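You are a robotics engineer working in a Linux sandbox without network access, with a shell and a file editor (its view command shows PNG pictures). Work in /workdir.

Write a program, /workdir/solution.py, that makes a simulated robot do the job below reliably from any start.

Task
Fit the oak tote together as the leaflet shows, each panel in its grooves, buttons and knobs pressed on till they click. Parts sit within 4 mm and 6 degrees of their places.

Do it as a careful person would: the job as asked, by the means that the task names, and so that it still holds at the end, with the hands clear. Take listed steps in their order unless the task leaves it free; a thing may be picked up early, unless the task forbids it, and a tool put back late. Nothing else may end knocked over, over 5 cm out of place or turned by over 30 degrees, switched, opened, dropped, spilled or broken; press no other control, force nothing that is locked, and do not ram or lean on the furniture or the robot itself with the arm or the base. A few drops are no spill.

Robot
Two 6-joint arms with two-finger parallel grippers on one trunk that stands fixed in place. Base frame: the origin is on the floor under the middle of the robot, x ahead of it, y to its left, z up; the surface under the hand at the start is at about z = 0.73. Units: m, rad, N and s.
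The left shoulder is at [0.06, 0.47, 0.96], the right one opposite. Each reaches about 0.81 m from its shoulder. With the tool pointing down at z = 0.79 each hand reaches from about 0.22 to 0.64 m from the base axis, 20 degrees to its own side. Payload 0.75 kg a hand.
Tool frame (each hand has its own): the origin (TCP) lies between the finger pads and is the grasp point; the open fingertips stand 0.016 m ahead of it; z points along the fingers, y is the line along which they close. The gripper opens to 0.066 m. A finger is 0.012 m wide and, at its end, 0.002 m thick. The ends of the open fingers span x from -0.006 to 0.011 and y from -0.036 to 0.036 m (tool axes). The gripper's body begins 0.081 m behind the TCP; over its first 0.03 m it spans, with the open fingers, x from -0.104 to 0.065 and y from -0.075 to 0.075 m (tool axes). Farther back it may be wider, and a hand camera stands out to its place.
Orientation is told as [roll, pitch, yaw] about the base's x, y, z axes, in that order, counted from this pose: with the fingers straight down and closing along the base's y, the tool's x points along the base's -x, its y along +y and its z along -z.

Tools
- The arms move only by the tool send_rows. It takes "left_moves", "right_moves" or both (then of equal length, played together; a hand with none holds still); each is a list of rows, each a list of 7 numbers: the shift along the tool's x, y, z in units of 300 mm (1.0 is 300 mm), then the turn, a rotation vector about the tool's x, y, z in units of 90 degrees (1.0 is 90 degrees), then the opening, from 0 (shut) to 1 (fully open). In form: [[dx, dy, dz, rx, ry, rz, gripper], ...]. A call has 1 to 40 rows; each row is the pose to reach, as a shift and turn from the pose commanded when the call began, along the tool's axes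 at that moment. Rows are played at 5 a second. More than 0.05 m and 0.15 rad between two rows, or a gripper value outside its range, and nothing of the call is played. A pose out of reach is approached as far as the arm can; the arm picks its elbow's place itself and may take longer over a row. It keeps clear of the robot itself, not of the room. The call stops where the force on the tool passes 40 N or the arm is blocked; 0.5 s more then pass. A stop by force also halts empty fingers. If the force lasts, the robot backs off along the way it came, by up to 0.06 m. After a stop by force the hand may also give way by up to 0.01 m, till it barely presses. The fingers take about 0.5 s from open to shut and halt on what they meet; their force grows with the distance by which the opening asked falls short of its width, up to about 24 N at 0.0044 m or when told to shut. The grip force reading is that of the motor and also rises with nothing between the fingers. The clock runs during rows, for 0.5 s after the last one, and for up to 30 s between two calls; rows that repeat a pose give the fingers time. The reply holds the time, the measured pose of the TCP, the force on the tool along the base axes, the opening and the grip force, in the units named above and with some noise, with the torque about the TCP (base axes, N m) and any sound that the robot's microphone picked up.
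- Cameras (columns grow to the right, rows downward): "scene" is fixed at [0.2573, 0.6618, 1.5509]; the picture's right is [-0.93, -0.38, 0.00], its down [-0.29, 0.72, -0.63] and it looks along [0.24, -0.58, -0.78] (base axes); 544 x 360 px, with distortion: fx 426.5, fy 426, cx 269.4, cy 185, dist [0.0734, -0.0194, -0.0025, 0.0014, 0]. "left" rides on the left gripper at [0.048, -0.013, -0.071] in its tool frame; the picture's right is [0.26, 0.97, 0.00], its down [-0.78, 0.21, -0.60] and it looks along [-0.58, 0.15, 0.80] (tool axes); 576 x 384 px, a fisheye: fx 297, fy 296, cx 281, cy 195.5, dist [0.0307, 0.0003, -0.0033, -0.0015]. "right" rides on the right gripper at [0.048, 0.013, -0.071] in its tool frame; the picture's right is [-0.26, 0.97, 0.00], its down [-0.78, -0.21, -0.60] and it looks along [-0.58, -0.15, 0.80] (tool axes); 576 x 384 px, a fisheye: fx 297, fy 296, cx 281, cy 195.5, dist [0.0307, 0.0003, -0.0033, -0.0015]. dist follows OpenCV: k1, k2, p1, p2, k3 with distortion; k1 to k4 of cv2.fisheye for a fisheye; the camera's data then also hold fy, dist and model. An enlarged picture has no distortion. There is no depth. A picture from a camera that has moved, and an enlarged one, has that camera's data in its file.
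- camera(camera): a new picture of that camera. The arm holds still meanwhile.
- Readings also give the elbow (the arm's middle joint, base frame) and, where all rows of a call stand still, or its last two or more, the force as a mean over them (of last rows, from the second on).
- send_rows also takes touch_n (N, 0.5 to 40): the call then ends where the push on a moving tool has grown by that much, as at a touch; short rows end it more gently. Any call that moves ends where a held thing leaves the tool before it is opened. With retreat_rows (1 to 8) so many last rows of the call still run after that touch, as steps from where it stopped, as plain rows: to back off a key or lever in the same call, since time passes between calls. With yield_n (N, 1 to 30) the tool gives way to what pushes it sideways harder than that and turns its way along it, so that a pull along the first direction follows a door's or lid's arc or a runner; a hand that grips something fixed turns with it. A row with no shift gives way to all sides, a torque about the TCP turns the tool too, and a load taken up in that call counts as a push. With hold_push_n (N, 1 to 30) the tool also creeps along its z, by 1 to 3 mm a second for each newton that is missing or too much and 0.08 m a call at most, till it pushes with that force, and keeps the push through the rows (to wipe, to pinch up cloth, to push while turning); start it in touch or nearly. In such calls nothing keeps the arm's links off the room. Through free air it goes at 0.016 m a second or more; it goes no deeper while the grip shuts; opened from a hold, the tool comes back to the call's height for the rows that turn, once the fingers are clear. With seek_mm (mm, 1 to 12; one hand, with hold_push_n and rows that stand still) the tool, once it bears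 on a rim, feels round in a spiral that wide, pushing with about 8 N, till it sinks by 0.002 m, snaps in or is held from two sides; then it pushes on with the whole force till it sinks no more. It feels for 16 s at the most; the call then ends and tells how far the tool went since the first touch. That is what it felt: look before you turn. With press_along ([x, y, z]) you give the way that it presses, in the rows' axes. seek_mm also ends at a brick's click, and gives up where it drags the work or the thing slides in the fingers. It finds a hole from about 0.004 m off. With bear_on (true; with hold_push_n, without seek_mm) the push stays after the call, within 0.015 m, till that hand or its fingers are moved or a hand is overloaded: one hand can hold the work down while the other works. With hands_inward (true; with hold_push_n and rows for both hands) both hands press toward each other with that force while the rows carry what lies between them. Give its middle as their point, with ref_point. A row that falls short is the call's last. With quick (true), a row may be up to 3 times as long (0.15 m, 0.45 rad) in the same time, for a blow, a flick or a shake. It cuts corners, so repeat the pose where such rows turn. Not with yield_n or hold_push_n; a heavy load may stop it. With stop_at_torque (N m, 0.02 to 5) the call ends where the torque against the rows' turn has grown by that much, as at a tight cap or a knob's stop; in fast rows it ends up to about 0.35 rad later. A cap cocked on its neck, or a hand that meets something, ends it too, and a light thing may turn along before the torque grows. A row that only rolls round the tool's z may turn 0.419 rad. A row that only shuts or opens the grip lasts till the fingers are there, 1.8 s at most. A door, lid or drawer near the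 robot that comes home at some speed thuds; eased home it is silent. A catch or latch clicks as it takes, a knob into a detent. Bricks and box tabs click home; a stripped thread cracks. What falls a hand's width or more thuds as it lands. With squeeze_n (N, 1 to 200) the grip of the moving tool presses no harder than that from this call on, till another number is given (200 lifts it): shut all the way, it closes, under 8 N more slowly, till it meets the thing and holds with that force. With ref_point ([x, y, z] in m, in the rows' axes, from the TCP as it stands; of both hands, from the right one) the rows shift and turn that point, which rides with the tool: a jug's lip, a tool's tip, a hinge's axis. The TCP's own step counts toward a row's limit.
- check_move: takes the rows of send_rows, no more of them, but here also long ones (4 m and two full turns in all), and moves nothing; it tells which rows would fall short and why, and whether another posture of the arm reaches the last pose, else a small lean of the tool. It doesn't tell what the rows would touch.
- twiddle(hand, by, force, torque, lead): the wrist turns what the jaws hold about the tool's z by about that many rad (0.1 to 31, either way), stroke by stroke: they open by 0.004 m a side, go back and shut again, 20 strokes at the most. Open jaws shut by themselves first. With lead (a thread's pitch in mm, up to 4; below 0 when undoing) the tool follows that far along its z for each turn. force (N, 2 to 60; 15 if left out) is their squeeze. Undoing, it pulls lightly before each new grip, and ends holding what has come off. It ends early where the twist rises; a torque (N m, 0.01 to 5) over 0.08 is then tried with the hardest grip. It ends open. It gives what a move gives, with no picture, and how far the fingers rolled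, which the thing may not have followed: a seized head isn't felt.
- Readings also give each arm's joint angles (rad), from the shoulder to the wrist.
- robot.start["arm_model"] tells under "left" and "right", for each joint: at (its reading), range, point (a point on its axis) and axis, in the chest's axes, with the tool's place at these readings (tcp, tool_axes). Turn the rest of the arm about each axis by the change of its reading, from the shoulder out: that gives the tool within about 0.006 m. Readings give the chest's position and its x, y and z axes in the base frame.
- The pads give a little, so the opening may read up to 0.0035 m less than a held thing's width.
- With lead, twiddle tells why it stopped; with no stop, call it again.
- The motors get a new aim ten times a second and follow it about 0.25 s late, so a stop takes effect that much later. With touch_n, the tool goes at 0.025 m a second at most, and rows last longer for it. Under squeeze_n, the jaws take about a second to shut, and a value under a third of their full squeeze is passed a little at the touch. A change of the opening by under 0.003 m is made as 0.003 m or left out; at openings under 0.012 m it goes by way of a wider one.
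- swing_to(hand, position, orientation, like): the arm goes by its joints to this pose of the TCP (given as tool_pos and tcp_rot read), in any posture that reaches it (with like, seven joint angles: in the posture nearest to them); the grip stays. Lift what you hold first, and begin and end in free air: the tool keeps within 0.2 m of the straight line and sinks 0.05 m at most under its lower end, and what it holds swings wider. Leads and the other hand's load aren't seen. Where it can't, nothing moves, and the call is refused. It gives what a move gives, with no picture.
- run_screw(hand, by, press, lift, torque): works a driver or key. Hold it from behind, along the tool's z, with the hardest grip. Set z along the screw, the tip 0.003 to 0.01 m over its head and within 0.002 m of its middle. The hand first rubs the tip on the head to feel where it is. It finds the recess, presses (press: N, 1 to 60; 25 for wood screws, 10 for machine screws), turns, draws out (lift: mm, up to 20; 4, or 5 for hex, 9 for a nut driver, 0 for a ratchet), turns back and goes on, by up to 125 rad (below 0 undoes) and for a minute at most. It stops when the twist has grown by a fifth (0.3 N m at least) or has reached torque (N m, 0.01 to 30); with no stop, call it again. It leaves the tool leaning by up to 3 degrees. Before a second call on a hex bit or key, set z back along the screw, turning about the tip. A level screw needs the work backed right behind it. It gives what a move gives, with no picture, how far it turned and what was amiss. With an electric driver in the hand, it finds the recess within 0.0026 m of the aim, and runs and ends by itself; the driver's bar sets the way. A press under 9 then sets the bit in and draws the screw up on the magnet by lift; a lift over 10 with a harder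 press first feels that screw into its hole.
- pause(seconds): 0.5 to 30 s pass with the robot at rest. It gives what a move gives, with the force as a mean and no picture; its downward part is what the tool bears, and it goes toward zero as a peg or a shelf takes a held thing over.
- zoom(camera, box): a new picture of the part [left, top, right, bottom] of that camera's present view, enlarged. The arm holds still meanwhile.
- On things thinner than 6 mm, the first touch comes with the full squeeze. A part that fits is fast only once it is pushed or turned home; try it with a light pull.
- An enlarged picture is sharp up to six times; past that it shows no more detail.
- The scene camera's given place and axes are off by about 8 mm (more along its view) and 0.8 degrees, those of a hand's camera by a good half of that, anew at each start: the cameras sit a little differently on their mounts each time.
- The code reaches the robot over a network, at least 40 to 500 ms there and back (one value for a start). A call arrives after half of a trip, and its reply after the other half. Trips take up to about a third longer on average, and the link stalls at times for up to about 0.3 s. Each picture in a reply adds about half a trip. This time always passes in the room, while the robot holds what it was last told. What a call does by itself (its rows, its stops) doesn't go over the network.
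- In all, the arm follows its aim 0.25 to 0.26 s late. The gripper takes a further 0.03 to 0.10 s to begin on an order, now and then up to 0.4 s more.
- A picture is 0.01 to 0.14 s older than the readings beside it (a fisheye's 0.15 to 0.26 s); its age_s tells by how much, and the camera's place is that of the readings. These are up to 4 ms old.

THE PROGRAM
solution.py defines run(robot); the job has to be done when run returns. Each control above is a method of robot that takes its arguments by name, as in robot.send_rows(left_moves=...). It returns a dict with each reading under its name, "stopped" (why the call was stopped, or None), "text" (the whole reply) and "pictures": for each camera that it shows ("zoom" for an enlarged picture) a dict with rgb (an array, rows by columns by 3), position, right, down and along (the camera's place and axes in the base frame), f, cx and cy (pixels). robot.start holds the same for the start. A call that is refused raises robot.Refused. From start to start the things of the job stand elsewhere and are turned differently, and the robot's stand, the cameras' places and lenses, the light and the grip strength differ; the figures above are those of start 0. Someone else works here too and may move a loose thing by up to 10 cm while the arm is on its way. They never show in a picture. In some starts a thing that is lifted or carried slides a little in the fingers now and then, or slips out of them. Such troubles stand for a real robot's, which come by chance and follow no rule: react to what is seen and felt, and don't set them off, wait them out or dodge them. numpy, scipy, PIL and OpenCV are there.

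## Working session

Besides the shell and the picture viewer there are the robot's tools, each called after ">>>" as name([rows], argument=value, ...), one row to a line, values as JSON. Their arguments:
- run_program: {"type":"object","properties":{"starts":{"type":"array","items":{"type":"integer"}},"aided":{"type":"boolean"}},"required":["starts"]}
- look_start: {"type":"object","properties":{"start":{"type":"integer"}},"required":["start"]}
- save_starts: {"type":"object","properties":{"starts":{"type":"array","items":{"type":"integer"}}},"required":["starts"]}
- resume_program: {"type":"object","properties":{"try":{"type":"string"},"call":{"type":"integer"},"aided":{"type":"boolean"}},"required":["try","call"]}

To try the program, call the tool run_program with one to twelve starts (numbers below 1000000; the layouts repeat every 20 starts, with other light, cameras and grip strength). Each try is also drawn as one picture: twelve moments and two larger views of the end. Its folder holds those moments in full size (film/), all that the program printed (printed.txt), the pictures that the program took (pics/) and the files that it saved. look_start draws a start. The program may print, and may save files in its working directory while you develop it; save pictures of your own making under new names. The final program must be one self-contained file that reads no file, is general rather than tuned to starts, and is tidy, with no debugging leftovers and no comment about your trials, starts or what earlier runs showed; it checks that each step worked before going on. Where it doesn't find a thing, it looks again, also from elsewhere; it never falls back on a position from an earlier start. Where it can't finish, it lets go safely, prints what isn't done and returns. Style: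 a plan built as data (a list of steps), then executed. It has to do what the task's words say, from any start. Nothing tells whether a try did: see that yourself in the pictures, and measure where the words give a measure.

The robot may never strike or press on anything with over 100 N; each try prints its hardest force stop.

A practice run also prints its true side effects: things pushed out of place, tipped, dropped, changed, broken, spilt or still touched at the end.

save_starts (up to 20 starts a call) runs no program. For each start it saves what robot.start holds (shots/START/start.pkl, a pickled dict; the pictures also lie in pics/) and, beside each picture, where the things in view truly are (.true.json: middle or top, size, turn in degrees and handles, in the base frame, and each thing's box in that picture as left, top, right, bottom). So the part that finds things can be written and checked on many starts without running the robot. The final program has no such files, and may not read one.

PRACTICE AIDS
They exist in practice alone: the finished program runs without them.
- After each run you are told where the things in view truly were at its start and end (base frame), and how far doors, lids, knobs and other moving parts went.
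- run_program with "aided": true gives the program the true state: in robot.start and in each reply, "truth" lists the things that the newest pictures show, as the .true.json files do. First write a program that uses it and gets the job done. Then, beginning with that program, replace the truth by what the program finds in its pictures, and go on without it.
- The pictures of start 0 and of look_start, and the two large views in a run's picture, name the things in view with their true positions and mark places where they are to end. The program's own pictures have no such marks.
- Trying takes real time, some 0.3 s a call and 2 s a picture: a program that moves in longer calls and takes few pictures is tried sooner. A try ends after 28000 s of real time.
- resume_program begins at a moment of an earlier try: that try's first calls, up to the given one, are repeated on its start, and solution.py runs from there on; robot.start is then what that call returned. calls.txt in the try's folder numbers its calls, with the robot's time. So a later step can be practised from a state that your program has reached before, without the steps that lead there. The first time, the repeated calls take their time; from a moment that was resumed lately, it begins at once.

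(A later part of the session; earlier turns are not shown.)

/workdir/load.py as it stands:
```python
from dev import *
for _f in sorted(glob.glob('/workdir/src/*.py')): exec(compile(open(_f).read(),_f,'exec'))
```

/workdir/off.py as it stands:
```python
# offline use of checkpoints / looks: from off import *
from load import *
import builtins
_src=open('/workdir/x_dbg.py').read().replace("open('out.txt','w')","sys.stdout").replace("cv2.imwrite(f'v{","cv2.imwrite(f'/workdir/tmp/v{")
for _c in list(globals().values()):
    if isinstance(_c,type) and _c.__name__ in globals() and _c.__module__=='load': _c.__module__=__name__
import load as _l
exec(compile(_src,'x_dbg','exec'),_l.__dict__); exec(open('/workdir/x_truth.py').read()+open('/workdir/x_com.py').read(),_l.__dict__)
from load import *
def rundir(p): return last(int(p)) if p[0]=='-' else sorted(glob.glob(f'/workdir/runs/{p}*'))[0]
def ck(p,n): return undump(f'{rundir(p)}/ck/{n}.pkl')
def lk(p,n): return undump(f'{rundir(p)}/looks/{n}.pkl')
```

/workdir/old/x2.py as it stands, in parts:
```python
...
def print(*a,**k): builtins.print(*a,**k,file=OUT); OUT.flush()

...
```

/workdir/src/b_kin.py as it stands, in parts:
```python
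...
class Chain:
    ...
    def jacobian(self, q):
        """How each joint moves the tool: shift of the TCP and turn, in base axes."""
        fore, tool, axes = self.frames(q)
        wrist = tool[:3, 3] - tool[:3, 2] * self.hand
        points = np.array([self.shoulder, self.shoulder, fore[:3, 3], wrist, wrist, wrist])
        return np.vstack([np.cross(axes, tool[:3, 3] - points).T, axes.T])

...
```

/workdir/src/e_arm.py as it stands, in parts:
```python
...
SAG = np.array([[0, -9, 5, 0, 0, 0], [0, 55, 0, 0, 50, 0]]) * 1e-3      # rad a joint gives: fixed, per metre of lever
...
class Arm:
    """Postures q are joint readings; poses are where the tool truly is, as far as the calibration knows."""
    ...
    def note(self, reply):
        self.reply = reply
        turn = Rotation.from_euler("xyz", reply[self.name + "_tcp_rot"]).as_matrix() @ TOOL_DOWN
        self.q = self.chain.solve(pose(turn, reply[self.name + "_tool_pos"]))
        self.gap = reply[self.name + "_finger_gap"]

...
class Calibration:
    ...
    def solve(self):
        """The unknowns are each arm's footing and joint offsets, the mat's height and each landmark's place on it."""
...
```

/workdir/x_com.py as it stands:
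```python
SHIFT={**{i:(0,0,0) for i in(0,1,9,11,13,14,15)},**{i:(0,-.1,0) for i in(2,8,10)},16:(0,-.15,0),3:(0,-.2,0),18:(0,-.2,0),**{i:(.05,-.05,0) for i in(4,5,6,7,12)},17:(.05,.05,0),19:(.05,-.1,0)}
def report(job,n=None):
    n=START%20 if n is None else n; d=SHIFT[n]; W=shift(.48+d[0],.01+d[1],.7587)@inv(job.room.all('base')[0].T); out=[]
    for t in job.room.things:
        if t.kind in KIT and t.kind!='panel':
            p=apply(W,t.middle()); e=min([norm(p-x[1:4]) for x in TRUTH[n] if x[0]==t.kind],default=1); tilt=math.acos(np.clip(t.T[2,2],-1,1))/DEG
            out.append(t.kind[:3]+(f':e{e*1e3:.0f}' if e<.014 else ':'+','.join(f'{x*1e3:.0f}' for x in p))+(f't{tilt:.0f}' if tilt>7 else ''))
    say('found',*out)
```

>>> run_program(starts=[0,4,5,6,8,9,13,15,17,18])

```text
start 0: the program ran to its end; ended at 166 s after 62 calls; force stops 0; side effects: none; picture: runs/025_start0/film.png
truly, at the start (base frame, m): corner post middle [0.591, 0.397, 0.787], turned -169.0 degrees; corner post middle [0.593, 0.229, 0.787], turned 108.0 degrees; corner post middle [0.356, 0.16, 0.787], turned -177.0 degrees; corner post middle [0.533, 0.177, 0.787], turned -68.0 degrees; tall post middle [0.52, 0.225, 0.835], turned -90.0 degrees; tall post middle [0.52, 0.291, 0.835], turned -90.0 degrees; ply panel middle [0.335, -0.23, 0.778], turned -90.0 degrees; ply panel middle [0.381, -0.23, 0.778], turned -90.0 degrees; ply panel middle [0.427, -0.23, 0.778], turned -90.0 degrees; ply panel middle [0.473, -0.23, 0.778], turned -90.0 degrees; ply panel middle [0.519, -0.23, 0.778], turned -90.0 degrees; ply panel middle [0.565, -0.23, 0.778], turned -90.0 degrees; carrying bar middle [0.307, -0.034, 0.749], turned 59.0 degrees; red button middle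 [0.274, 0.323, 0.746], turned -153.0 degrees; red button middle [0.631, 0.167, 0.748], turned -100.0 degrees; red button middle [0.379, 0.342, 0.748], turned -111.0 degrees
truly, at the end (base frame, m): corner post middle [0.591, 0.397, 0.787], turned -169.0 degrees; corner post middle [0.593, 0.229, 0.787], turned 108.0 degrees; corner post middle [0.356, 0.16, 0.787], turned -177.0 degrees; corner post middle [0.533, 0.177, 0.787], turned -68.0 degrees; tall post middle [0.52, 0.225, 0.835], turned -90.0 degrees; tall post middle [0.52, 0.291, 0.835], turned -90.0 degrees; ply panel middle [0.335, -0.23, 0.778], turned -90.0 degrees; ply panel middle [0.381, -0.23, 0.778], turned -90.0 degrees; ply panel middle [0.427, -0.23, 0.778], turned -90.0 degrees; ply panel middle [0.473, -0.23, 0.778], turned -90.0 degrees; ply panel middle [0.519, -0.23, 0.778], turned -90.0 degrees; ply panel middle [0.565, -0.23, 0.778], turned -90.0 degrees; carrying bar middle [0.307, -0.034, 0.749], turned 59.0 degrees; red button middle [0.274, 0.323, 0.746], turned -153.0 degrees; red button middle [0.631, 0.167, 0.748], turned -100.0 degrees; red button middle [0.379, 0.342, 0.748], turned -111.0 degrees

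start 4: the program ran to its end; ended at 149 s after 62 calls; force stops 0; side effects: none; picture: runs/025_start4/film.png
truly, at the start (base frame, m): corner post middle [0.317, 0.307, 0.778], turned 13.0 degrees; corner post middle [0.501, 0.375, 0.778], turned -146.0 degrees; corner post middle [0.361, 0.107, 0.787], turned -21.0 degrees; corner post middle [0.32, 0.185, 0.778], turned -156.0 degrees; tall post middle [0.57, 0.175, 0.835], turned -90.0 degrees; tall post middle [0.57, 0.241, 0.835], turned -90.0 degrees; ply panel middle [0.385, -0.28, 0.778], turned -90.0 degrees; ply panel middle [0.431, -0.28, 0.778], turned -90.0 degrees; ply panel middle [0.477, -0.28, 0.778], turned -90.0 degrees; ply panel middle [0.523, -0.28, 0.778], turned -90.0 degrees; ply panel middle [0.569, -0.28, 0.778], turned -90.0 degrees; ply panel middle [0.615, -0.28, 0.778], turned -90.0 degrees; carrying bar middle [0.363, -0.087, 0.749], turned -72.0 degrees; red button middle [0.638, 0.379, 0.739], turned 179.0 degrees; red button middle [0.64, 0.148, 0.748], turned 150.0 degrees; red button middle [0.664, 0.228, 0.748], turned -21.0 degrees
truly, at the end (base frame, m): corner post middle [0.317, 0.307, 0.778], turned 13.0 degrees; corner post middle [0.501, 0.375, 0.778], turned -146.0 degrees; corner post middle [0.361, 0.107, 0.787], turned -21.0 degrees; corner post middle [0.32, 0.185, 0.778], turned -156.0 degrees; tall post middle [0.57, 0.175, 0.835], turned -90.0 degrees; tall post middle [0.57, 0.241, 0.835], turned -90.0 degrees; ply panel middle [0.385, -0.28, 0.778], turned -90.0 degrees; ply panel middle [0.431, -0.28, 0.778], turned -90.0 degrees; ply panel middle [0.477, -0.28, 0.778], turned -90.0 degrees; ply panel middle [0.523,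 -0.28, 0.778], turned -90.0 degrees; ply panel middle [0.569, -0.28, 0.778], turned -90.0 degrees; ply panel middle [0.615, -0.28, 0.778], turned -90.0 degrees; carrying bar middle [0.363, -0.087, 0.749], turned -72.0 degrees; red button middle [0.638, 0.379, 0.739], turned 179.0 degrees; red button middle [0.64, 0.148, 0.748], turned 150.0 degrees; red button middle [0.664, 0.228, 0.748], turned -21.0 degrees

start 5: the program ran to its end; ended at 149 s after 62 calls; force stops 0; side effects: none; picture: runs/025_start5/film.png
truly, at the start (base frame, m): corner post middle [0.589, 0.283, 0.787], turned 93.0 degrees; corner post middle [0.565, 0.34, 0.787], turned -167.0 degrees; corner post middle [0.517, 0.345, 0.787], turned -104.0 degrees; corner post middle [0.314, 0.216, 0.778], turned 100.0 degrees; tall post middle [0.57, 0.175, 0.835], turned -90.0 degrees; tall post middle [0.57, 0.241, 0.835], turned -90.0 degrees; ply panel middle [0.385, -0.28, 0.778], turned -90.0 degrees; ply panel middle [0.431, -0.28, 0.778], turned -90.0 degrees; ply panel middle [0.477, -0.28, 0.778], turned -90.0 degrees; ply panel middle [0.523, -0.28, 0.778], turned -90.0 degrees; ply panel middle [0.569, -0.28, 0.778], turned -90.0 degrees; ply panel middle [0.615, -0.28, 0.778], turned -90.0 degrees; carrying bar middle [0.371, -0.023, 0.749], turned 39.0 degrees; red button middle [0.318, 0.313, 0.744], turned -145.0 degrees; red button middle [0.44, 0.377, 0.739], turned -118.0 degrees; red button middle [0.346, 0.379, 0.739], turned -165.0 degrees
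truly, at the end (base frame, m): corner post middle [0.589, 0.283, 0.787], turned 93.0 degrees; corner post middle [0.565, 0.34, 0.787], turned -167.0 degrees; corner post middle [0.517, 0.345, 0.787], turned -104.0 degrees; corner post middle [0.314, 0.216, 0.778], turned 100.0 degrees; tall post middle [0.57, 0.175, 0.835], turned -90.0 degrees; tall post middle [0.57, 0.241, 0.835], turned -90.0 degrees; ply panel middle [0.385, -0.28, 0.778], turned -90.0 degrees; ply panel middle [0.431, -0.28, 0.778], turned -90.0 degrees; ply panel middle [0.477, -0.28, 0.778], turned -90.0 degrees; ply panel middle [0.523, -0.28, 0.778], turned -90.0 degrees; ply panel middle [0.569, -0.28, 0.778], turned -90.0 degrees; ply panel middle [0.615, -0.28, 0.778], turned -90.0 degrees; carrying bar middle [0.371, -0.023, 0.749], turned 39.0 degrees; red button middle [0.318, 0.313, 0.744], turned -145.0 degrees; red button middle [0.44, 0.377, 0.739], turned -118.0 degrees; red button middle [0.346, 0.379, 0.739], turned -165.0 degrees

start 6: the program ran to its end; ended at 150 s after 62 calls; force stops 0; side effects: none; picture: runs/025_start6/film.png
truly, at the start (base frame, m): corner post middle [0.311, -0.111, 0.778], turned -104.0 degrees; corner post middle [0.373, 0.067, 0.787], turned -168.0 degrees; corner post middle [0.459, 0.304, 0.787], turned 41.0 degrees; corner post middle [0.584, 0.341, 0.787], turned -34.0 degrees; tall post middle [0.57, 0.175, 0.835], turned -90.0 degrees; tall post middle [0.57, 0.241, 0.835], turned -90.0 degrees; ply panel middle [0.385, -0.28, 0.778], turned -90.0 degrees; ply panel middle [0.431, -0.28, 0.778], turned -90.0 degrees; ply panel middle [0.477, -0.28, 0.778], turned -90.0 degrees; ply panel middle [0.523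, -0.28, 0.778], turned -90.0 degrees; ply panel middle [0.569, -0.28, 0.778], turned -90.0 degrees; ply panel middle [0.615, -0.28, 0.778], turned -90.0 degrees; carrying bar middle [0.385, -0.04, 0.749], turned -88.0 degrees; red button middle [0.322, 0.217, 0.745], turned 171.0 degrees; red button middle [0.664, 0.317, 0.748], turned 105.0 degrees; red button middle [0.344, 0.152, 0.748], turned -141.0 degrees
truly, at the end (base frame, m): corner post middle [0.311, -0.111, 0.778], turned -104.0 degrees; corner post middle [0.373, 0.067, 0.787], turned -168.0 degrees; corner post middle [0.459, 0.304, 0.787], turned 41.0 degrees; corner post middle [0.584, 0.341, 0.787], turned -34.0 degrees; tall post middle [0.57, 0.175, 0.835], turned -90.0 degrees; tall post middle [0.57, 0.241, 0.835], turned -90.0 degrees; ply panel middle [0.385, -0.28, 0.778], turned -90.0 degrees; ply panel middle [0.431, -0.28, 0.778], turned -90.0 degrees; ply panel middle [0.477, -0.28, 0.778], turned -90.0 degrees; ply panel middle [0.523, -0.28, 0.778], turned -90.0 degrees; ply panel middle [0.569, -0.28, 0.778], turned -90.0 degrees; ply panel middle [0.615, -0.28, 0.778], turned -90.0 degrees; carrying bar middle [0.385, -0.04, 0.749], turned -88.0 degrees; red button middle [0.322, 0.217, 0.745], turned 171.0 degrees; red button middle [0.664, 0.317, 0.748], turned 105.0 degrees; red button middle [0.344, 0.152, 0.748], turned -141.0 degrees

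start 8: the program ran to its end; ended at 141 s after 62 calls; force stops 0; side effects: none; picture: runs/025_start8/film.png
truly, at the start (base frame, m): corner post middle [0.629, 0.278, 0.787], turned -23.0 degrees; corner post middle [0.31, 0.328, 0.778], turned -103.0 degrees; corner post middle [0.324, 0.024, 0.787], turned -139.0 degrees; corner post middle [0.607, -0.048, 0.787], turned 32.0 degrees; tall post middle [0.52, 0.125, 0.835], turned -90.0 degrees; tall post middle [0.52, 0.191, 0.835], turned -90.0 degrees; ply panel middle [0.335, -0.33, 0.778], turned -90.0 degrees; ply panel middle [0.381, -0.33, 0.778], turned -90.0 degrees; ply panel middle [0.427, -0.33, 0.778], turned -90.0 degrees; ply panel middle [0.473, -0.33, 0.778], turned -90.0 degrees; ply panel middle [0.519, -0.33, 0.778], turned -90.0 degrees; ply panel middle [0.565, -0.33, 0.778], turned -90.0 degrees; carrying bar middle [0.344, -0.152, 0.749], turned 70.0 degrees; red button middle [0.623, 0.202, 0.748], turned 133.0 degrees; red button middle [0.415, 0.077, 0.748], turned 177.0 degrees; red button middle [0.618, 0.056, 0.748], turned -110.0 degrees
truly, at the end (base frame, m): corner post middle [0.629, 0.278, 0.787], turned -23.0 degrees; corner post middle [0.31, 0.328, 0.778], turned -103.0 degrees; corner post middle [0.324, 0.024, 0.787], turned -139.0 degrees; corner post middle [0.607, -0.048, 0.787], turned 32.0 degrees; tall post middle [0.52, 0.125, 0.835], turned -90.0 degrees; tall post middle [0.52, 0.191, 0.835], turned -90.0 degrees; ply panel middle [0.335, -0.33, 0.778], turned -90.0 degrees; ply panel middle [0.381, -0.33, 0.778], turned -90.0 degrees; ply panel middle [0.427, -0.33, 0.778], turned -90.0 degrees; ply panel middle [0.473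, -0.33, 0.778], turned -90.0 degrees; ply panel middle [0.519, -0.33, 0.778], turned -90.0 degrees; ply panel middle [0.565, -0.33, 0.778], turned -90.0 degrees; carrying bar middle [0.344, -0.152, 0.749], turned 70.0 degrees; red button middle [0.623, 0.202, 0.748], turned 133.0 degrees; red button middle [0.415, 0.077, 0.748], turned 177.0 degrees; red button middle [0.618, 0.056, 0.748], turned -110.0 degrees

start 9: the program ran to its end; ended at 155 s after 62 calls; force stops 0; side effects: none; picture: runs/025_start9/film.png
truly, at the start (base frame, m): corner post middle [0.572, 0.402, 0.787], turned -74.0 degrees; corner post middle [0.637, 0.265, 0.787], turned 155.0 degrees; corner post middle [0.294, 0.423, 0.778], turned -4.0 degrees; corner post middle [0.58, 0.29, 0.787], turned -45.0 degrees; tall post middle [0.52, 0.225, 0.835], turned -90.0 degrees; tall post middle [0.52, 0.291, 0.835], turned -90.0 degrees; ply panel middle [0.335, -0.23, 0.778], turned -90.0 degrees; ply panel middle [0.381, -0.23, 0.778], turned -90.0 degrees; ply panel middle [0.427, -0.23, 0.778], turned -90.0 degrees; ply panel middle [0.473, -0.23, 0.778], turned -90.0 degrees; ply panel middle [0.519, -0.23, 0.778], turned -90.0 degrees; ply panel middle [0.565, -0.23, 0.778], turned -90.0 degrees; carrying bar middle [0.349, -0.08, 0.749], turned 80.0 degrees; red button middle [0.288, 0.336, 0.748], turned -148.0 degrees; red button middle [0.476, 0.364, 0.748], turned 139.0 degrees; red button middle [0.309, 0.12, 0.748], turned 169.0 degrees
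truly, at the end (base frame, m): corner post middle [0.572, 0.402, 0.787], turned -74.0 degrees; corner post middle [0.637, 0.265, 0.787], turned 155.0 degrees; corner post middle [0.294, 0.423, 0.778], turned -4.0 degrees; corner post middle [0.58, 0.29, 0.787], turned -45.0 degrees; tall post middle [0.52, 0.225, 0.835], turned -90.0 degrees; tall post middle [0.52, 0.291, 0.835], turned -90.0 degrees; ply panel middle [0.335, -0.23, 0.778], turned -90.0 degrees; ply panel middle [0.381, -0.23, 0.778], turned -90.0 degrees; ply panel middle [0.427, -0.23, 0.778], turned -90.0 degrees; ply panel middle [0.473, -0.23, 0.778], turned -90.0 degrees; ply panel middle [0.519, -0.23, 0.778], turned -90.0 degrees; ply panel middle [0.565, -0.23, 0.778], turned -90.0 degrees; carrying bar middle [0.349, -0.08, 0.749], turned 80.0 degrees; red button middle [0.288, 0.336, 0.748], turned -148.0 degrees; red button middle [0.476, 0.364, 0.748], turned 139.0 degrees; red button middle [0.309, 0.12, 0.748], turned 169.0 degrees

start 13: the program ran to its end; ended at 154 s after 62 calls; force stops 0; side effects: none; picture: runs/025_start13/film.png
truly, at the start (base frame, m): corner post middle [0.436, 0.357, 0.787], turned 163.0 degrees; corner post middle [0.567, 0.304, 0.787], turned 62.0 degrees; corner post middle [0.619, 0.334, 0.787], turned -8.0 degrees; corner post middle [0.62, 0.015, 0.787], turned -62.0 degrees; tall post middle [0.52, 0.225, 0.835], turned -90.0 degrees; tall post middle [0.52, 0.291, 0.835], turned -90.0 degrees; ply panel middle [0.335, -0.23, 0.778], turned -90.0 degrees; ply panel middle [0.381, -0.23, 0.778], turned -90.0 degrees; ply panel middle [0.427, -0.23, 0.778], turned -90.0 degrees; ply panel middle [0.473, -0.23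, 0.778], turned -90.0 degrees; ply panel middle [0.519, -0.23, 0.778], turned -90.0 degrees; ply panel middle [0.565, -0.23, 0.778], turned -90.0 degrees; carrying bar middle [0.325, 0.117, 0.749], turned -121.0 degrees; red button middle [0.289, 0.339, 0.748], turned -121.0 degrees; red button middle [0.37, 0.426, 0.739], turned -22.0 degrees; red button middle [0.258, 0.237, 0.739], turned 1.0 degrees
truly, at the end (base frame, m): corner post middle [0.436, 0.357, 0.787], turned 163.0 degrees; corner post middle [0.567, 0.304, 0.787], turned 62.0 degrees; corner post middle [0.619, 0.334, 0.787], turned -8.0 degrees; corner post middle [0.62, 0.015, 0.787], turned -62.0 degrees; tall post middle [0.52, 0.225, 0.835], turned -90.0 degrees; tall post middle [0.52, 0.291, 0.835], turned -90.0 degrees; ply panel middle [0.335, -0.23, 0.778], turned -90.0 degrees; ply panel middle [0.381, -0.23, 0.778], turned -90.0 degrees; ply panel middle [0.427, -0.23, 0.778], turned -90.0 degrees; ply panel middle [0.473, -0.23, 0.778], turned -90.0 degrees; ply panel middle [0.519, -0.23, 0.778], turned -90.0 degrees; ply panel middle [0.565, -0.23, 0.778], turned -90.0 degrees; carrying bar middle [0.325, 0.117, 0.749], turned -121.0 degrees; red button middle [0.289, 0.339, 0.748], turned -121.0 degrees; red button middle [0.37, 0.426, 0.739], turned -22.0 degrees; red button middle [0.258, 0.237, 0.739], turned 1.0 degrees

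start 15: the program ran to its end; ended at 152 s after 62 calls; force stops 0; side effects: none; picture: runs/025_start15/film.png
truly, at the start (base frame, m): corner post middle [0.34, -0.071, 0.787], turned -82.0 degrees; corner post middle [0.405, 0.376, 0.787], turned 133.0 degrees; corner post middle [0.346, 0.378, 0.787], turned -74.0 degrees; corner post middle [0.326, 0.166, 0.787], turned 76.0 degrees; tall post middle [0.52, 0.225, 0.835], turned -90.0 degrees; tall post middle [0.52, 0.291, 0.835], turned -90.0 degrees; ply panel middle [0.335, -0.23, 0.778], turned -90.0 degrees; ply panel middle [0.381, -0.23, 0.778], turned -90.0 degrees; ply panel middle [0.427, -0.23, 0.778], turned -90.0 degrees; ply panel middle [0.473, -0.23, 0.778], turned -90.0 degrees; ply panel middle [0.519, -0.23, 0.778], turned -90.0 degrees; ply panel middle [0.565, -0.23, 0.778], turned -90.0 degrees; carrying bar middle [0.32, 0.03, 0.749], turned -82.0 degrees; red button middle [0.577, 0.416, 0.746], turned -24.0 degrees; red button middle [0.273, 0.274, 0.745], turned -76.0 degrees; red button middle [0.514, 0.417, 0.745], turned 111.0 degrees
truly, at the end (base frame, m): corner post middle [0.34, -0.071, 0.787], turned -82.0 degrees; corner post middle [0.405, 0.376, 0.787], turned 133.0 degrees; corner post middle [0.346, 0.378, 0.787], turned -74.0 degrees; corner post middle [0.326, 0.166, 0.787], turned 76.0 degrees; tall post middle [0.52, 0.225, 0.835], turned -90.0 degrees; tall post middle [0.52, 0.291, 0.835], turned -90.0 degrees; ply panel middle [0.335, -0.23, 0.778], turned -90.0 degrees; ply panel middle [0.381, -0.23, 0.778], turned -90.0 degrees; ply panel middle [0.427, -0.23, 0.778], turned -90.0 degrees; ply panel middle [0.473, -0.23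, 0.778], turned -90.0 degrees; ply panel middle [0.519, -0.23, 0.778], turned -90.0 degrees; ply panel middle [0.565, -0.23, 0.778], turned -90.0 degrees; carrying bar middle [0.32, 0.03, 0.749], turned -82.0 degrees; red button middle [0.577, 0.416, 0.746], turned -24.0 degrees; red button middle [0.273, 0.274, 0.745], turned -76.0 degrees; red button middle [0.514, 0.417, 0.745], turned 111.0 degrees

start 17: the program ran to its end; ended at 151 s after 62 calls; force stops 0; side effects: none; picture: runs/025_start17/film.png
truly, at the start (base frame, m): corner post middle [0.638, 0.24, 0.787], turned 94.0 degrees; corner post middle [0.319, 0.345, 0.778], turned 113.0 degrees; corner post middle [0.663, 0.043, 0.787], turned -29.0 degrees; corner post middle [0.704, 0.304, 0.778], turned 30.0 degrees; tall post middle [0.57, 0.275, 0.835], turned -90.0 degrees; tall post middle [0.57, 0.341, 0.835], turned -90.0 degrees; ply panel middle [0.385, -0.18, 0.778], turned -90.0 degrees; ply panel middle [0.431, -0.18, 0.778], turned -90.0 degrees; ply panel middle [0.477, -0.18, 0.778], turned -90.0 degrees; ply panel middle [0.523, -0.18, 0.778], turned -90.0 degrees; ply panel middle [0.569, -0.18, 0.778], turned -90.0 degrees; ply panel middle [0.615, -0.18, 0.778], turned -90.0 degrees; carrying bar middle [0.39, -0.022, 0.749], turned 65.0 degrees; red button middle [0.531, 0.427, 0.748], turned -36.0 degrees; red button middle [0.402, 0.193, 0.748], turned -116.0 degrees; red button middle [0.321, 0.461, 0.744], turned 157.0 degrees
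truly, at the end (base frame, m): corner post middle [0.638, 0.24, 0.787], turned 94.0 degrees; corner post middle [0.319, 0.345, 0.778], turned 113.0 degrees; corner post middle [0.663, 0.043, 0.787], turned -29.0 degrees; corner post middle [0.704, 0.304, 0.778], turned 30.0 degrees; tall post middle [0.57, 0.275, 0.835], turned -90.0 degrees; tall post middle [0.57, 0.341, 0.835], turned -90.0 degrees; ply panel middle [0.385, -0.18, 0.778], turned -90.0 degrees; ply panel middle [0.431, -0.18, 0.778], turned -90.0 degrees; ply panel middle [0.477, -0.18, 0.778], turned -90.0 degrees; ply panel middle [0.523, -0.18, 0.778], turned -90.0 degrees; ply panel middle [0.569, -0.18, 0.778], turned -90.0 degrees; ply panel middle [0.615, -0.18, 0.778], turned -90.0 degrees; carrying bar middle [0.39, -0.022, 0.749], turned 65.0 degrees; red button middle [0.531, 0.427, 0.748], turned -36.0 degrees; red button middle [0.402, 0.193, 0.748], turned -116.0 degrees; red button middle [0.321, 0.461, 0.744], turned 157.0 degrees

start 18: the program ran to its end; ended at 172 s after 62 calls; force stops 0; side effects: none; picture: runs/025_start18/film.png
truly, at the start (base frame, m): corner post middle [0.47, 0.156, 0.787], turned 103.0 degrees; corner post middle [0.467, 0.228, 0.778], turned 99.0 degrees; corner post middle [0.309, -0.248, 0.787], turned -39.0 degrees; corner post middle [0.542, -0.021, 0.787], turned 13.0 degrees; tall post middle [0.52, 0.025, 0.835], turned -90.0 degrees; tall post middle [0.52, 0.091, 0.835], turned -90.0 degrees; ply panel middle [0.335, -0.43, 0.778], turned -90.0 degrees; ply panel middle [0.381, -0.43, 0.778], turned -90.0 degrees; ply panel middle [0.427, -0.43, 0.778], turned -90.0 degrees; ply panel middle [0.473, -0.43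, 0.778], turned -90.0 degrees; ply panel middle [0.519, -0.43, 0.778], turned -90.0 degrees; ply panel middle [0.565, -0.43, 0.778], turned -90.0 degrees; carrying bar middle [0.304, -0.106, 0.749], turned 118.0 degrees; red button middle [0.573, 0.061, 0.748], turned -148.0 degrees; red button middle [0.623, 0.138, 0.748], turned -71.0 degrees; red button middle [0.273, 0.187, 0.745], turned -164.0 degrees
truly, at the end (base frame, m): corner post middle [0.47, 0.156, 0.787], turned 103.0 degrees; corner post middle [0.467, 0.228, 0.778], turned 99.0 degrees; corner post middle [0.309, -0.248, 0.787], turned -39.0 degrees; corner post middle [0.542, -0.021, 0.787], turned 13.0 degrees; tall post middle [0.52, 0.025, 0.835], turned -90.0 degrees; tall post middle [0.52, 0.091, 0.835], turned -90.0 degrees; ply panel middle [0.335, -0.43, 0.778], turned -90.0 degrees; ply panel middle [0.381, -0.43, 0.778], turned -90.0 degrees; ply panel middle [0.427, -0.43, 0.778], turned -90.0 degrees; ply panel middle [0.473, -0.43, 0.778], turned -90.0 degrees; ply panel middle [0.519, -0.43, 0.778], turned -90.0 degrees; ply panel middle [0.565, -0.43, 0.778], turned -90.0 degrees; carrying bar middle [0.304, -0.106, 0.749], turned 118.0 degrees; red button middle [0.573, 0.061, 0.748], turned -148.0 degrees; red button middle [0.623, 0.138, 0.748], turned -71.0 degrees; red button middle [0.273, 0.187, 0.745], turned -164.0 degrees
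```

```bash
cd /workdir && for n in 0 4 5 6 8 9 13 15 17 18; do echo "$n: $(grep -v 'CHECK\|^\[' runs/025_start$n/out.txt | tr '\n' ' ' | cut -c1-330)"; done
```

```text
0: {} found tal:e0 tal:e0 but:e1t36 but:e1 but:e1 but:651,258,743t22 kno:520,-386,752 kno:580,-316,751 bar:e0 cor:e0 cor:e1 cor:e0 cor:e1 
4: {} found tal:e1 tal:e1 but:e2 but:e1 but:632,313,747 but:e1 kno:645,-180,752 kno:338,-429,752 bar:e0 cor:e1 cor:e1 cor:e1 cor:e1 
5: {} found tal:e0 tal:e0 but:384,70,748 but:e1 but:e0 but:e1t18 kno:395,-187,751 kno:365,-405,751 bar:e0 cor:e1 cor:e1 cor:e1 cor:e1 
6: {} found tal:e1 tal:e1 but:e1t26 but:312,276,739 but:e1 but:e1 kno:615,-367,752 kno:334,-459,744 bar:e1 cor:e0 cor:e1 cor:e0 cor:e1 
8: {} found tal:e0 tal:e0 but:e0 but:e0 but:578,135,748 but:e0 kno:483,-506,743 kno:258,-412,744t94 bar:e1 cor:e1 cor:e1 cor:e1 cor:e2 
9: {} found tal:e0 tal:e0 but:e0 but:625,168,748 but:e0 but:e1 kno:506,-377,752 kno:281,-347,752 bar:e1 cor:e0 cor:e1 cor:e0 cor:e1 
13: {} found tal:e0 tal:e0 but:e1 but:508,349,748 but:e1 but:e2t21 kno:605,-318,751 kno:320,-344,752 bar:e0 cor:e0 cor:e1 cor:e0 cor:e0 
15: {} found tal:e1 tal:e1 but:573,205,748 but:e0t31 but:e1t36 but:e2t35 kno:473,-351,752 kno:296,-216,752 bar:e1 cor:e1 cor:e1 cor:e1 cor:e1 
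17: {} found tal:e1 tal:e0 but:662,156,748 but:e0 but:e0 but:e0t25 kno:688,-135,752 kno:595,-266,752 bar:e0 cor:e1 cor:e1 cor:e1 cor:e1 
18: {} found tal:e0 tal:e0 but:353,142,748 but:e0t30 but:e1 but:e1 kno:627,-301,752 kno:299,-504,751 bar:e1 cor:e1 cor:e1 cor:e1 cor:e0 
```

```bash
cd /workdir && grep -n "press\|plunged\|edged\|eased\|!!\|look\|fit" runs/021*/out.txt | cut -c1-220; ls runs/007*/; tail -5 runs/021*/calls.txt | cut -c1-200; python - <<'E'
import pickle,glob
d=pickle.load(open('shots/0/start.pkl','rb')); print([k for k in d]); 
L=pickle.load(open(glob.glob('runs/007*/log.pkl')[0],'rb')); print(type(L),len(L)); x=L[5]; print(type(x), [type(y) for y in x] if isinstance(x,(list,tuple)) else list(x))
E
```

```text
6:[326 t741 cpu3] fit left p[1. 0. 8.] az16 t0
8:  look v[3, 4] miss [ 1.8 -0.2  9.5] rot [ 0.1 -0.9 -0.7] scores [67 43 72 44 49 85] tote [-0.3  0.1  0.6] w [ 0.2 -0.2  0.9] F[0.8, 0.3, 3.7] gap 31.0
9:  edged 4 [ 0.5 -0.4  2.8] rot [-0.3 -0.1  0.4] F[5.0, -4.4, 1.0] gap 31.0
10:  plunged 1 [-0.5  0.8 -5.6] F[-4.9, 4.4, 1.6] gap 31.0
12:  look v[5, 6] miss [-0.2  0.  -6.9] rot [-0.1  1.3  0.8] scores [72 47 74 39 53 73] tote [ 0.4 -0.2  0.8] w [ 0.2 -0.2  0.8] F[-4.9, 4.4, 1.6] gap 31.0
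13:   press 0 [ 0.3  0.1 -6.2] F[-0.5, -0.4, 4.0] gap 31.0 []
14:   press 1 [ 1.1 -1.1 -7.2] F[1.1, -1.5, 5.7] gap 31.0 []
15:   press 2 [ 1.9 -1.7 -7.4] F[-0.5, 0.0, 9.6] gap 31.0 []
16:   !! call 343 None ['heard: snap']
17:   press 3 [ 2.4 -2.1 -8.3] F[4.4, -4.0, 14.5] gap 31.0 ['heard: snap']
18:   press 4 [ 3.5 -2.5 -8.7] F[1.6, -1.0, 15.4] gap 31.0 []
19:   press 5 [  3.8  -2.8 -11.7] F[-0.4, 0.6, 15.6] gap 31.0 []
20:   press 6 [  4.4  -3.1 -13.1] F[-0.7, 1.8, 16.6] gap 31.0 []
21:   press 7 [  4.8  -2.5 -19. ] F[-0.7, -0.7, 15.0] gap 29.0 []
22:   press 8 [  5.3  -3.2 -18.9] F[-1.7, 1.8, 18.0] gap 29.0 []
23:   press 9 [  5.7  -3.7 -19. ] F[2.2, -0.7, 21.5] gap 29.0 []
24:   press 10 [  5.4  -2.9 -25.1] F[0.6, 0.5, 18.1] gap 27.8 []
25:   press 11 [  5.4  -2.8 -26.1] F[-1.5, 1.5, 19.4] gap 27.8 []
26:   press 12 [  5.6  -2.5 -27.8] F[0.4, 1.9, 19.1] gap 27.3 []
27:   press 13 [  5.6  -2.3 -30. ] F[-0.5, 2.2, 19.4] gap 27.0 []
29:  look v[7, 8] miss [ 10.4   1.  -30.9] rot [-0.  -3.  -0.5] scores [69 23 17 37 51  3] tote [0.9 0.  0. ] w [ 0.4 -0.2  0.6] F[-0.5, 2.2, 19.4] gap 27.0
30:   eased [ 10.3   0.4 -30.5] F[-6.0, 4.1, 1.4] gap 26.7 []
34:   !! call 360 None ["left hand out of reach, approached as far as the arm can: row 16 (row 16: the arm would meet the robot's body; short by 0.01 m and 0.017 rad)"]
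calls.txt
film
film.png
log.pkl
out.txt
pics
printed.txt
solution.py
357 792.8 s send_rows
358 794.2 s send_rows
359 796.9 s send_rows
360 801.5 s send_rows
361 801.9 s zoom
['stopped', 'text', 't', 'left_tool_pos', 'left_tcp_rot', 'left_contact_force', 'left_wrist_torque', 'left_finger_gap', 'left_grip_force', 'left_joint angles', 'left_elbow', 'right_tool_pos', 'right_tcp_rot', 'right_contact_force', 'right_wrist_torque', 'right_finger_gap', 'right_grip_force', 'right_joint angles', 'right_elbow', 'chest position', 'chest axes', 'pictures', 'arm_model']
<class 'list'> 217
<class 'tuple'> [<class 'str'>, <class 'str'>, <class 'numpy.ndarray'>, <class 'dict'>]
```

```bash
cd /workdir && export OMP_NUM_THREADS=1 OPENBLAS_NUM_THREADS=1; python - <<'E'
from off import *
np.set_printoptions(precision=3,suppress=True)
L=pickle.load(open(glob.glob('runs/007*/log.pkl')[0],'rb')); st=pickle.load(open('shots/0/start.pkl','rb'))
import collections; print(collections.Counter((x[0].split()[0] if x[0] else '',x[1]) for x in L), L[5][2].shape)
class R: start=st
for name in ('left','right'):
    arm=Arm(R,name); X=[];Y=[]
    for lab,h,c,r in L:
        if h!=name or c.shape!=(4,4): continue
        arm.note(r); qc=arm.chain.solve(c); J=arm.chain.jacobian(arm.q)
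        tau=J.T@np.r_[r[name+'_contact_force'],r[name+'_wrist_torque']]
        lever=-J[2]; X.append(qc-arm.q+SAG[0]+SAG[1]*lever); Y.append(tau)
    X=np.array(X);Y=np.array(Y)
    if len(X)>5:
        for j in range(6):
            k=np.polyfit(X[:,j],Y[:,j],1); print(name,j,len(X),'K',round(-k[0],1),'mrad/Nm',round(-1e3/k[0],1),'off',round(k[1],2),'corr',round(np.corrcoef(X[:,j],Y[:,j])[0,1],2))
E
```

```text
Counter({('move', 'right'): 184, ('pic', 'right'): 10, ('pic', 'left'): 10, ('move', 'left'): 9, ('pause', 'right'): 3, ('start', None): 1}) (4, 4)Traceback (most recent call last):
  File "<stdin>", line 8, in <module>
ValueError: too many values to unpack (expected 4)
```

```bash
cd /workdir && export OMP_NUM_THREADS=1 OPENBLAS_NUM_THREADS=1; python - <<'E'
from off import *
np.set_printoptions(precision=3,suppress=True)
L=pickle.load(open(glob.glob('runs/007*/log.pkl')[0],'rb')); st=pickle.load(open('shots/0/start.pkl','rb'))
class R: start=st
for name in ('right',):
    arm=Arm(R,name); X=[];Y=[]
    for x in L:
        if x[0]!='move' or x[1]!=name: continue
        c,r=x[2],x[3]
        arm.note(r); qc=arm.chain.solve(c); J=arm.chain.jacobian(arm.q)
        tau=J.T@np.r_[r[name+'_contact_force'],r[name+'_wrist_torque']]
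        lever=-J[2]; X.append(qc-arm.q+SAG[0]+SAG[1]*lever); Y.append(tau)
    X=np.array(X);Y=np.array(Y)
    for j in range(6):
        k=np.polyfit(X[:,j],Y[:,j],1); print(name,j,len(X),'K',round(-k[0],1),'mrad/Nm',round(-1e3/k[0],1),'off',round(k[1],2),'corr',round(np.corrcoef(X[:,j],Y[:,j])[0,1],2), 'sd',X[:,j].std()*1e3)
E
```

```text
right 0 184 K 7.3 mrad/Nm 137.3 off 0.01 corr -0.08 sd 3.4399482587261625
right 1 184 K 15.9 mrad/Nm 62.8 off 0.2 corr -0.33 sd 17.888527125816527
right 2 184 K 1.0 mrad/Nm 978.9 off 0.03 corr -0.01 sd 10.434865631951114
right 3 184 K -0.2 mrad/Nm -5824.1 off 0.0 corr 0.0 sd 2.653461069048229
right 4 184 K 1.1 mrad/Nm 882.9 off 0.08 corr -0.01 sd 9.328921210585952
right 5 184 K 2.3 mrad/Nm 435.6 off -0.0 corr -0.34 sd 6.9547718419476015
```

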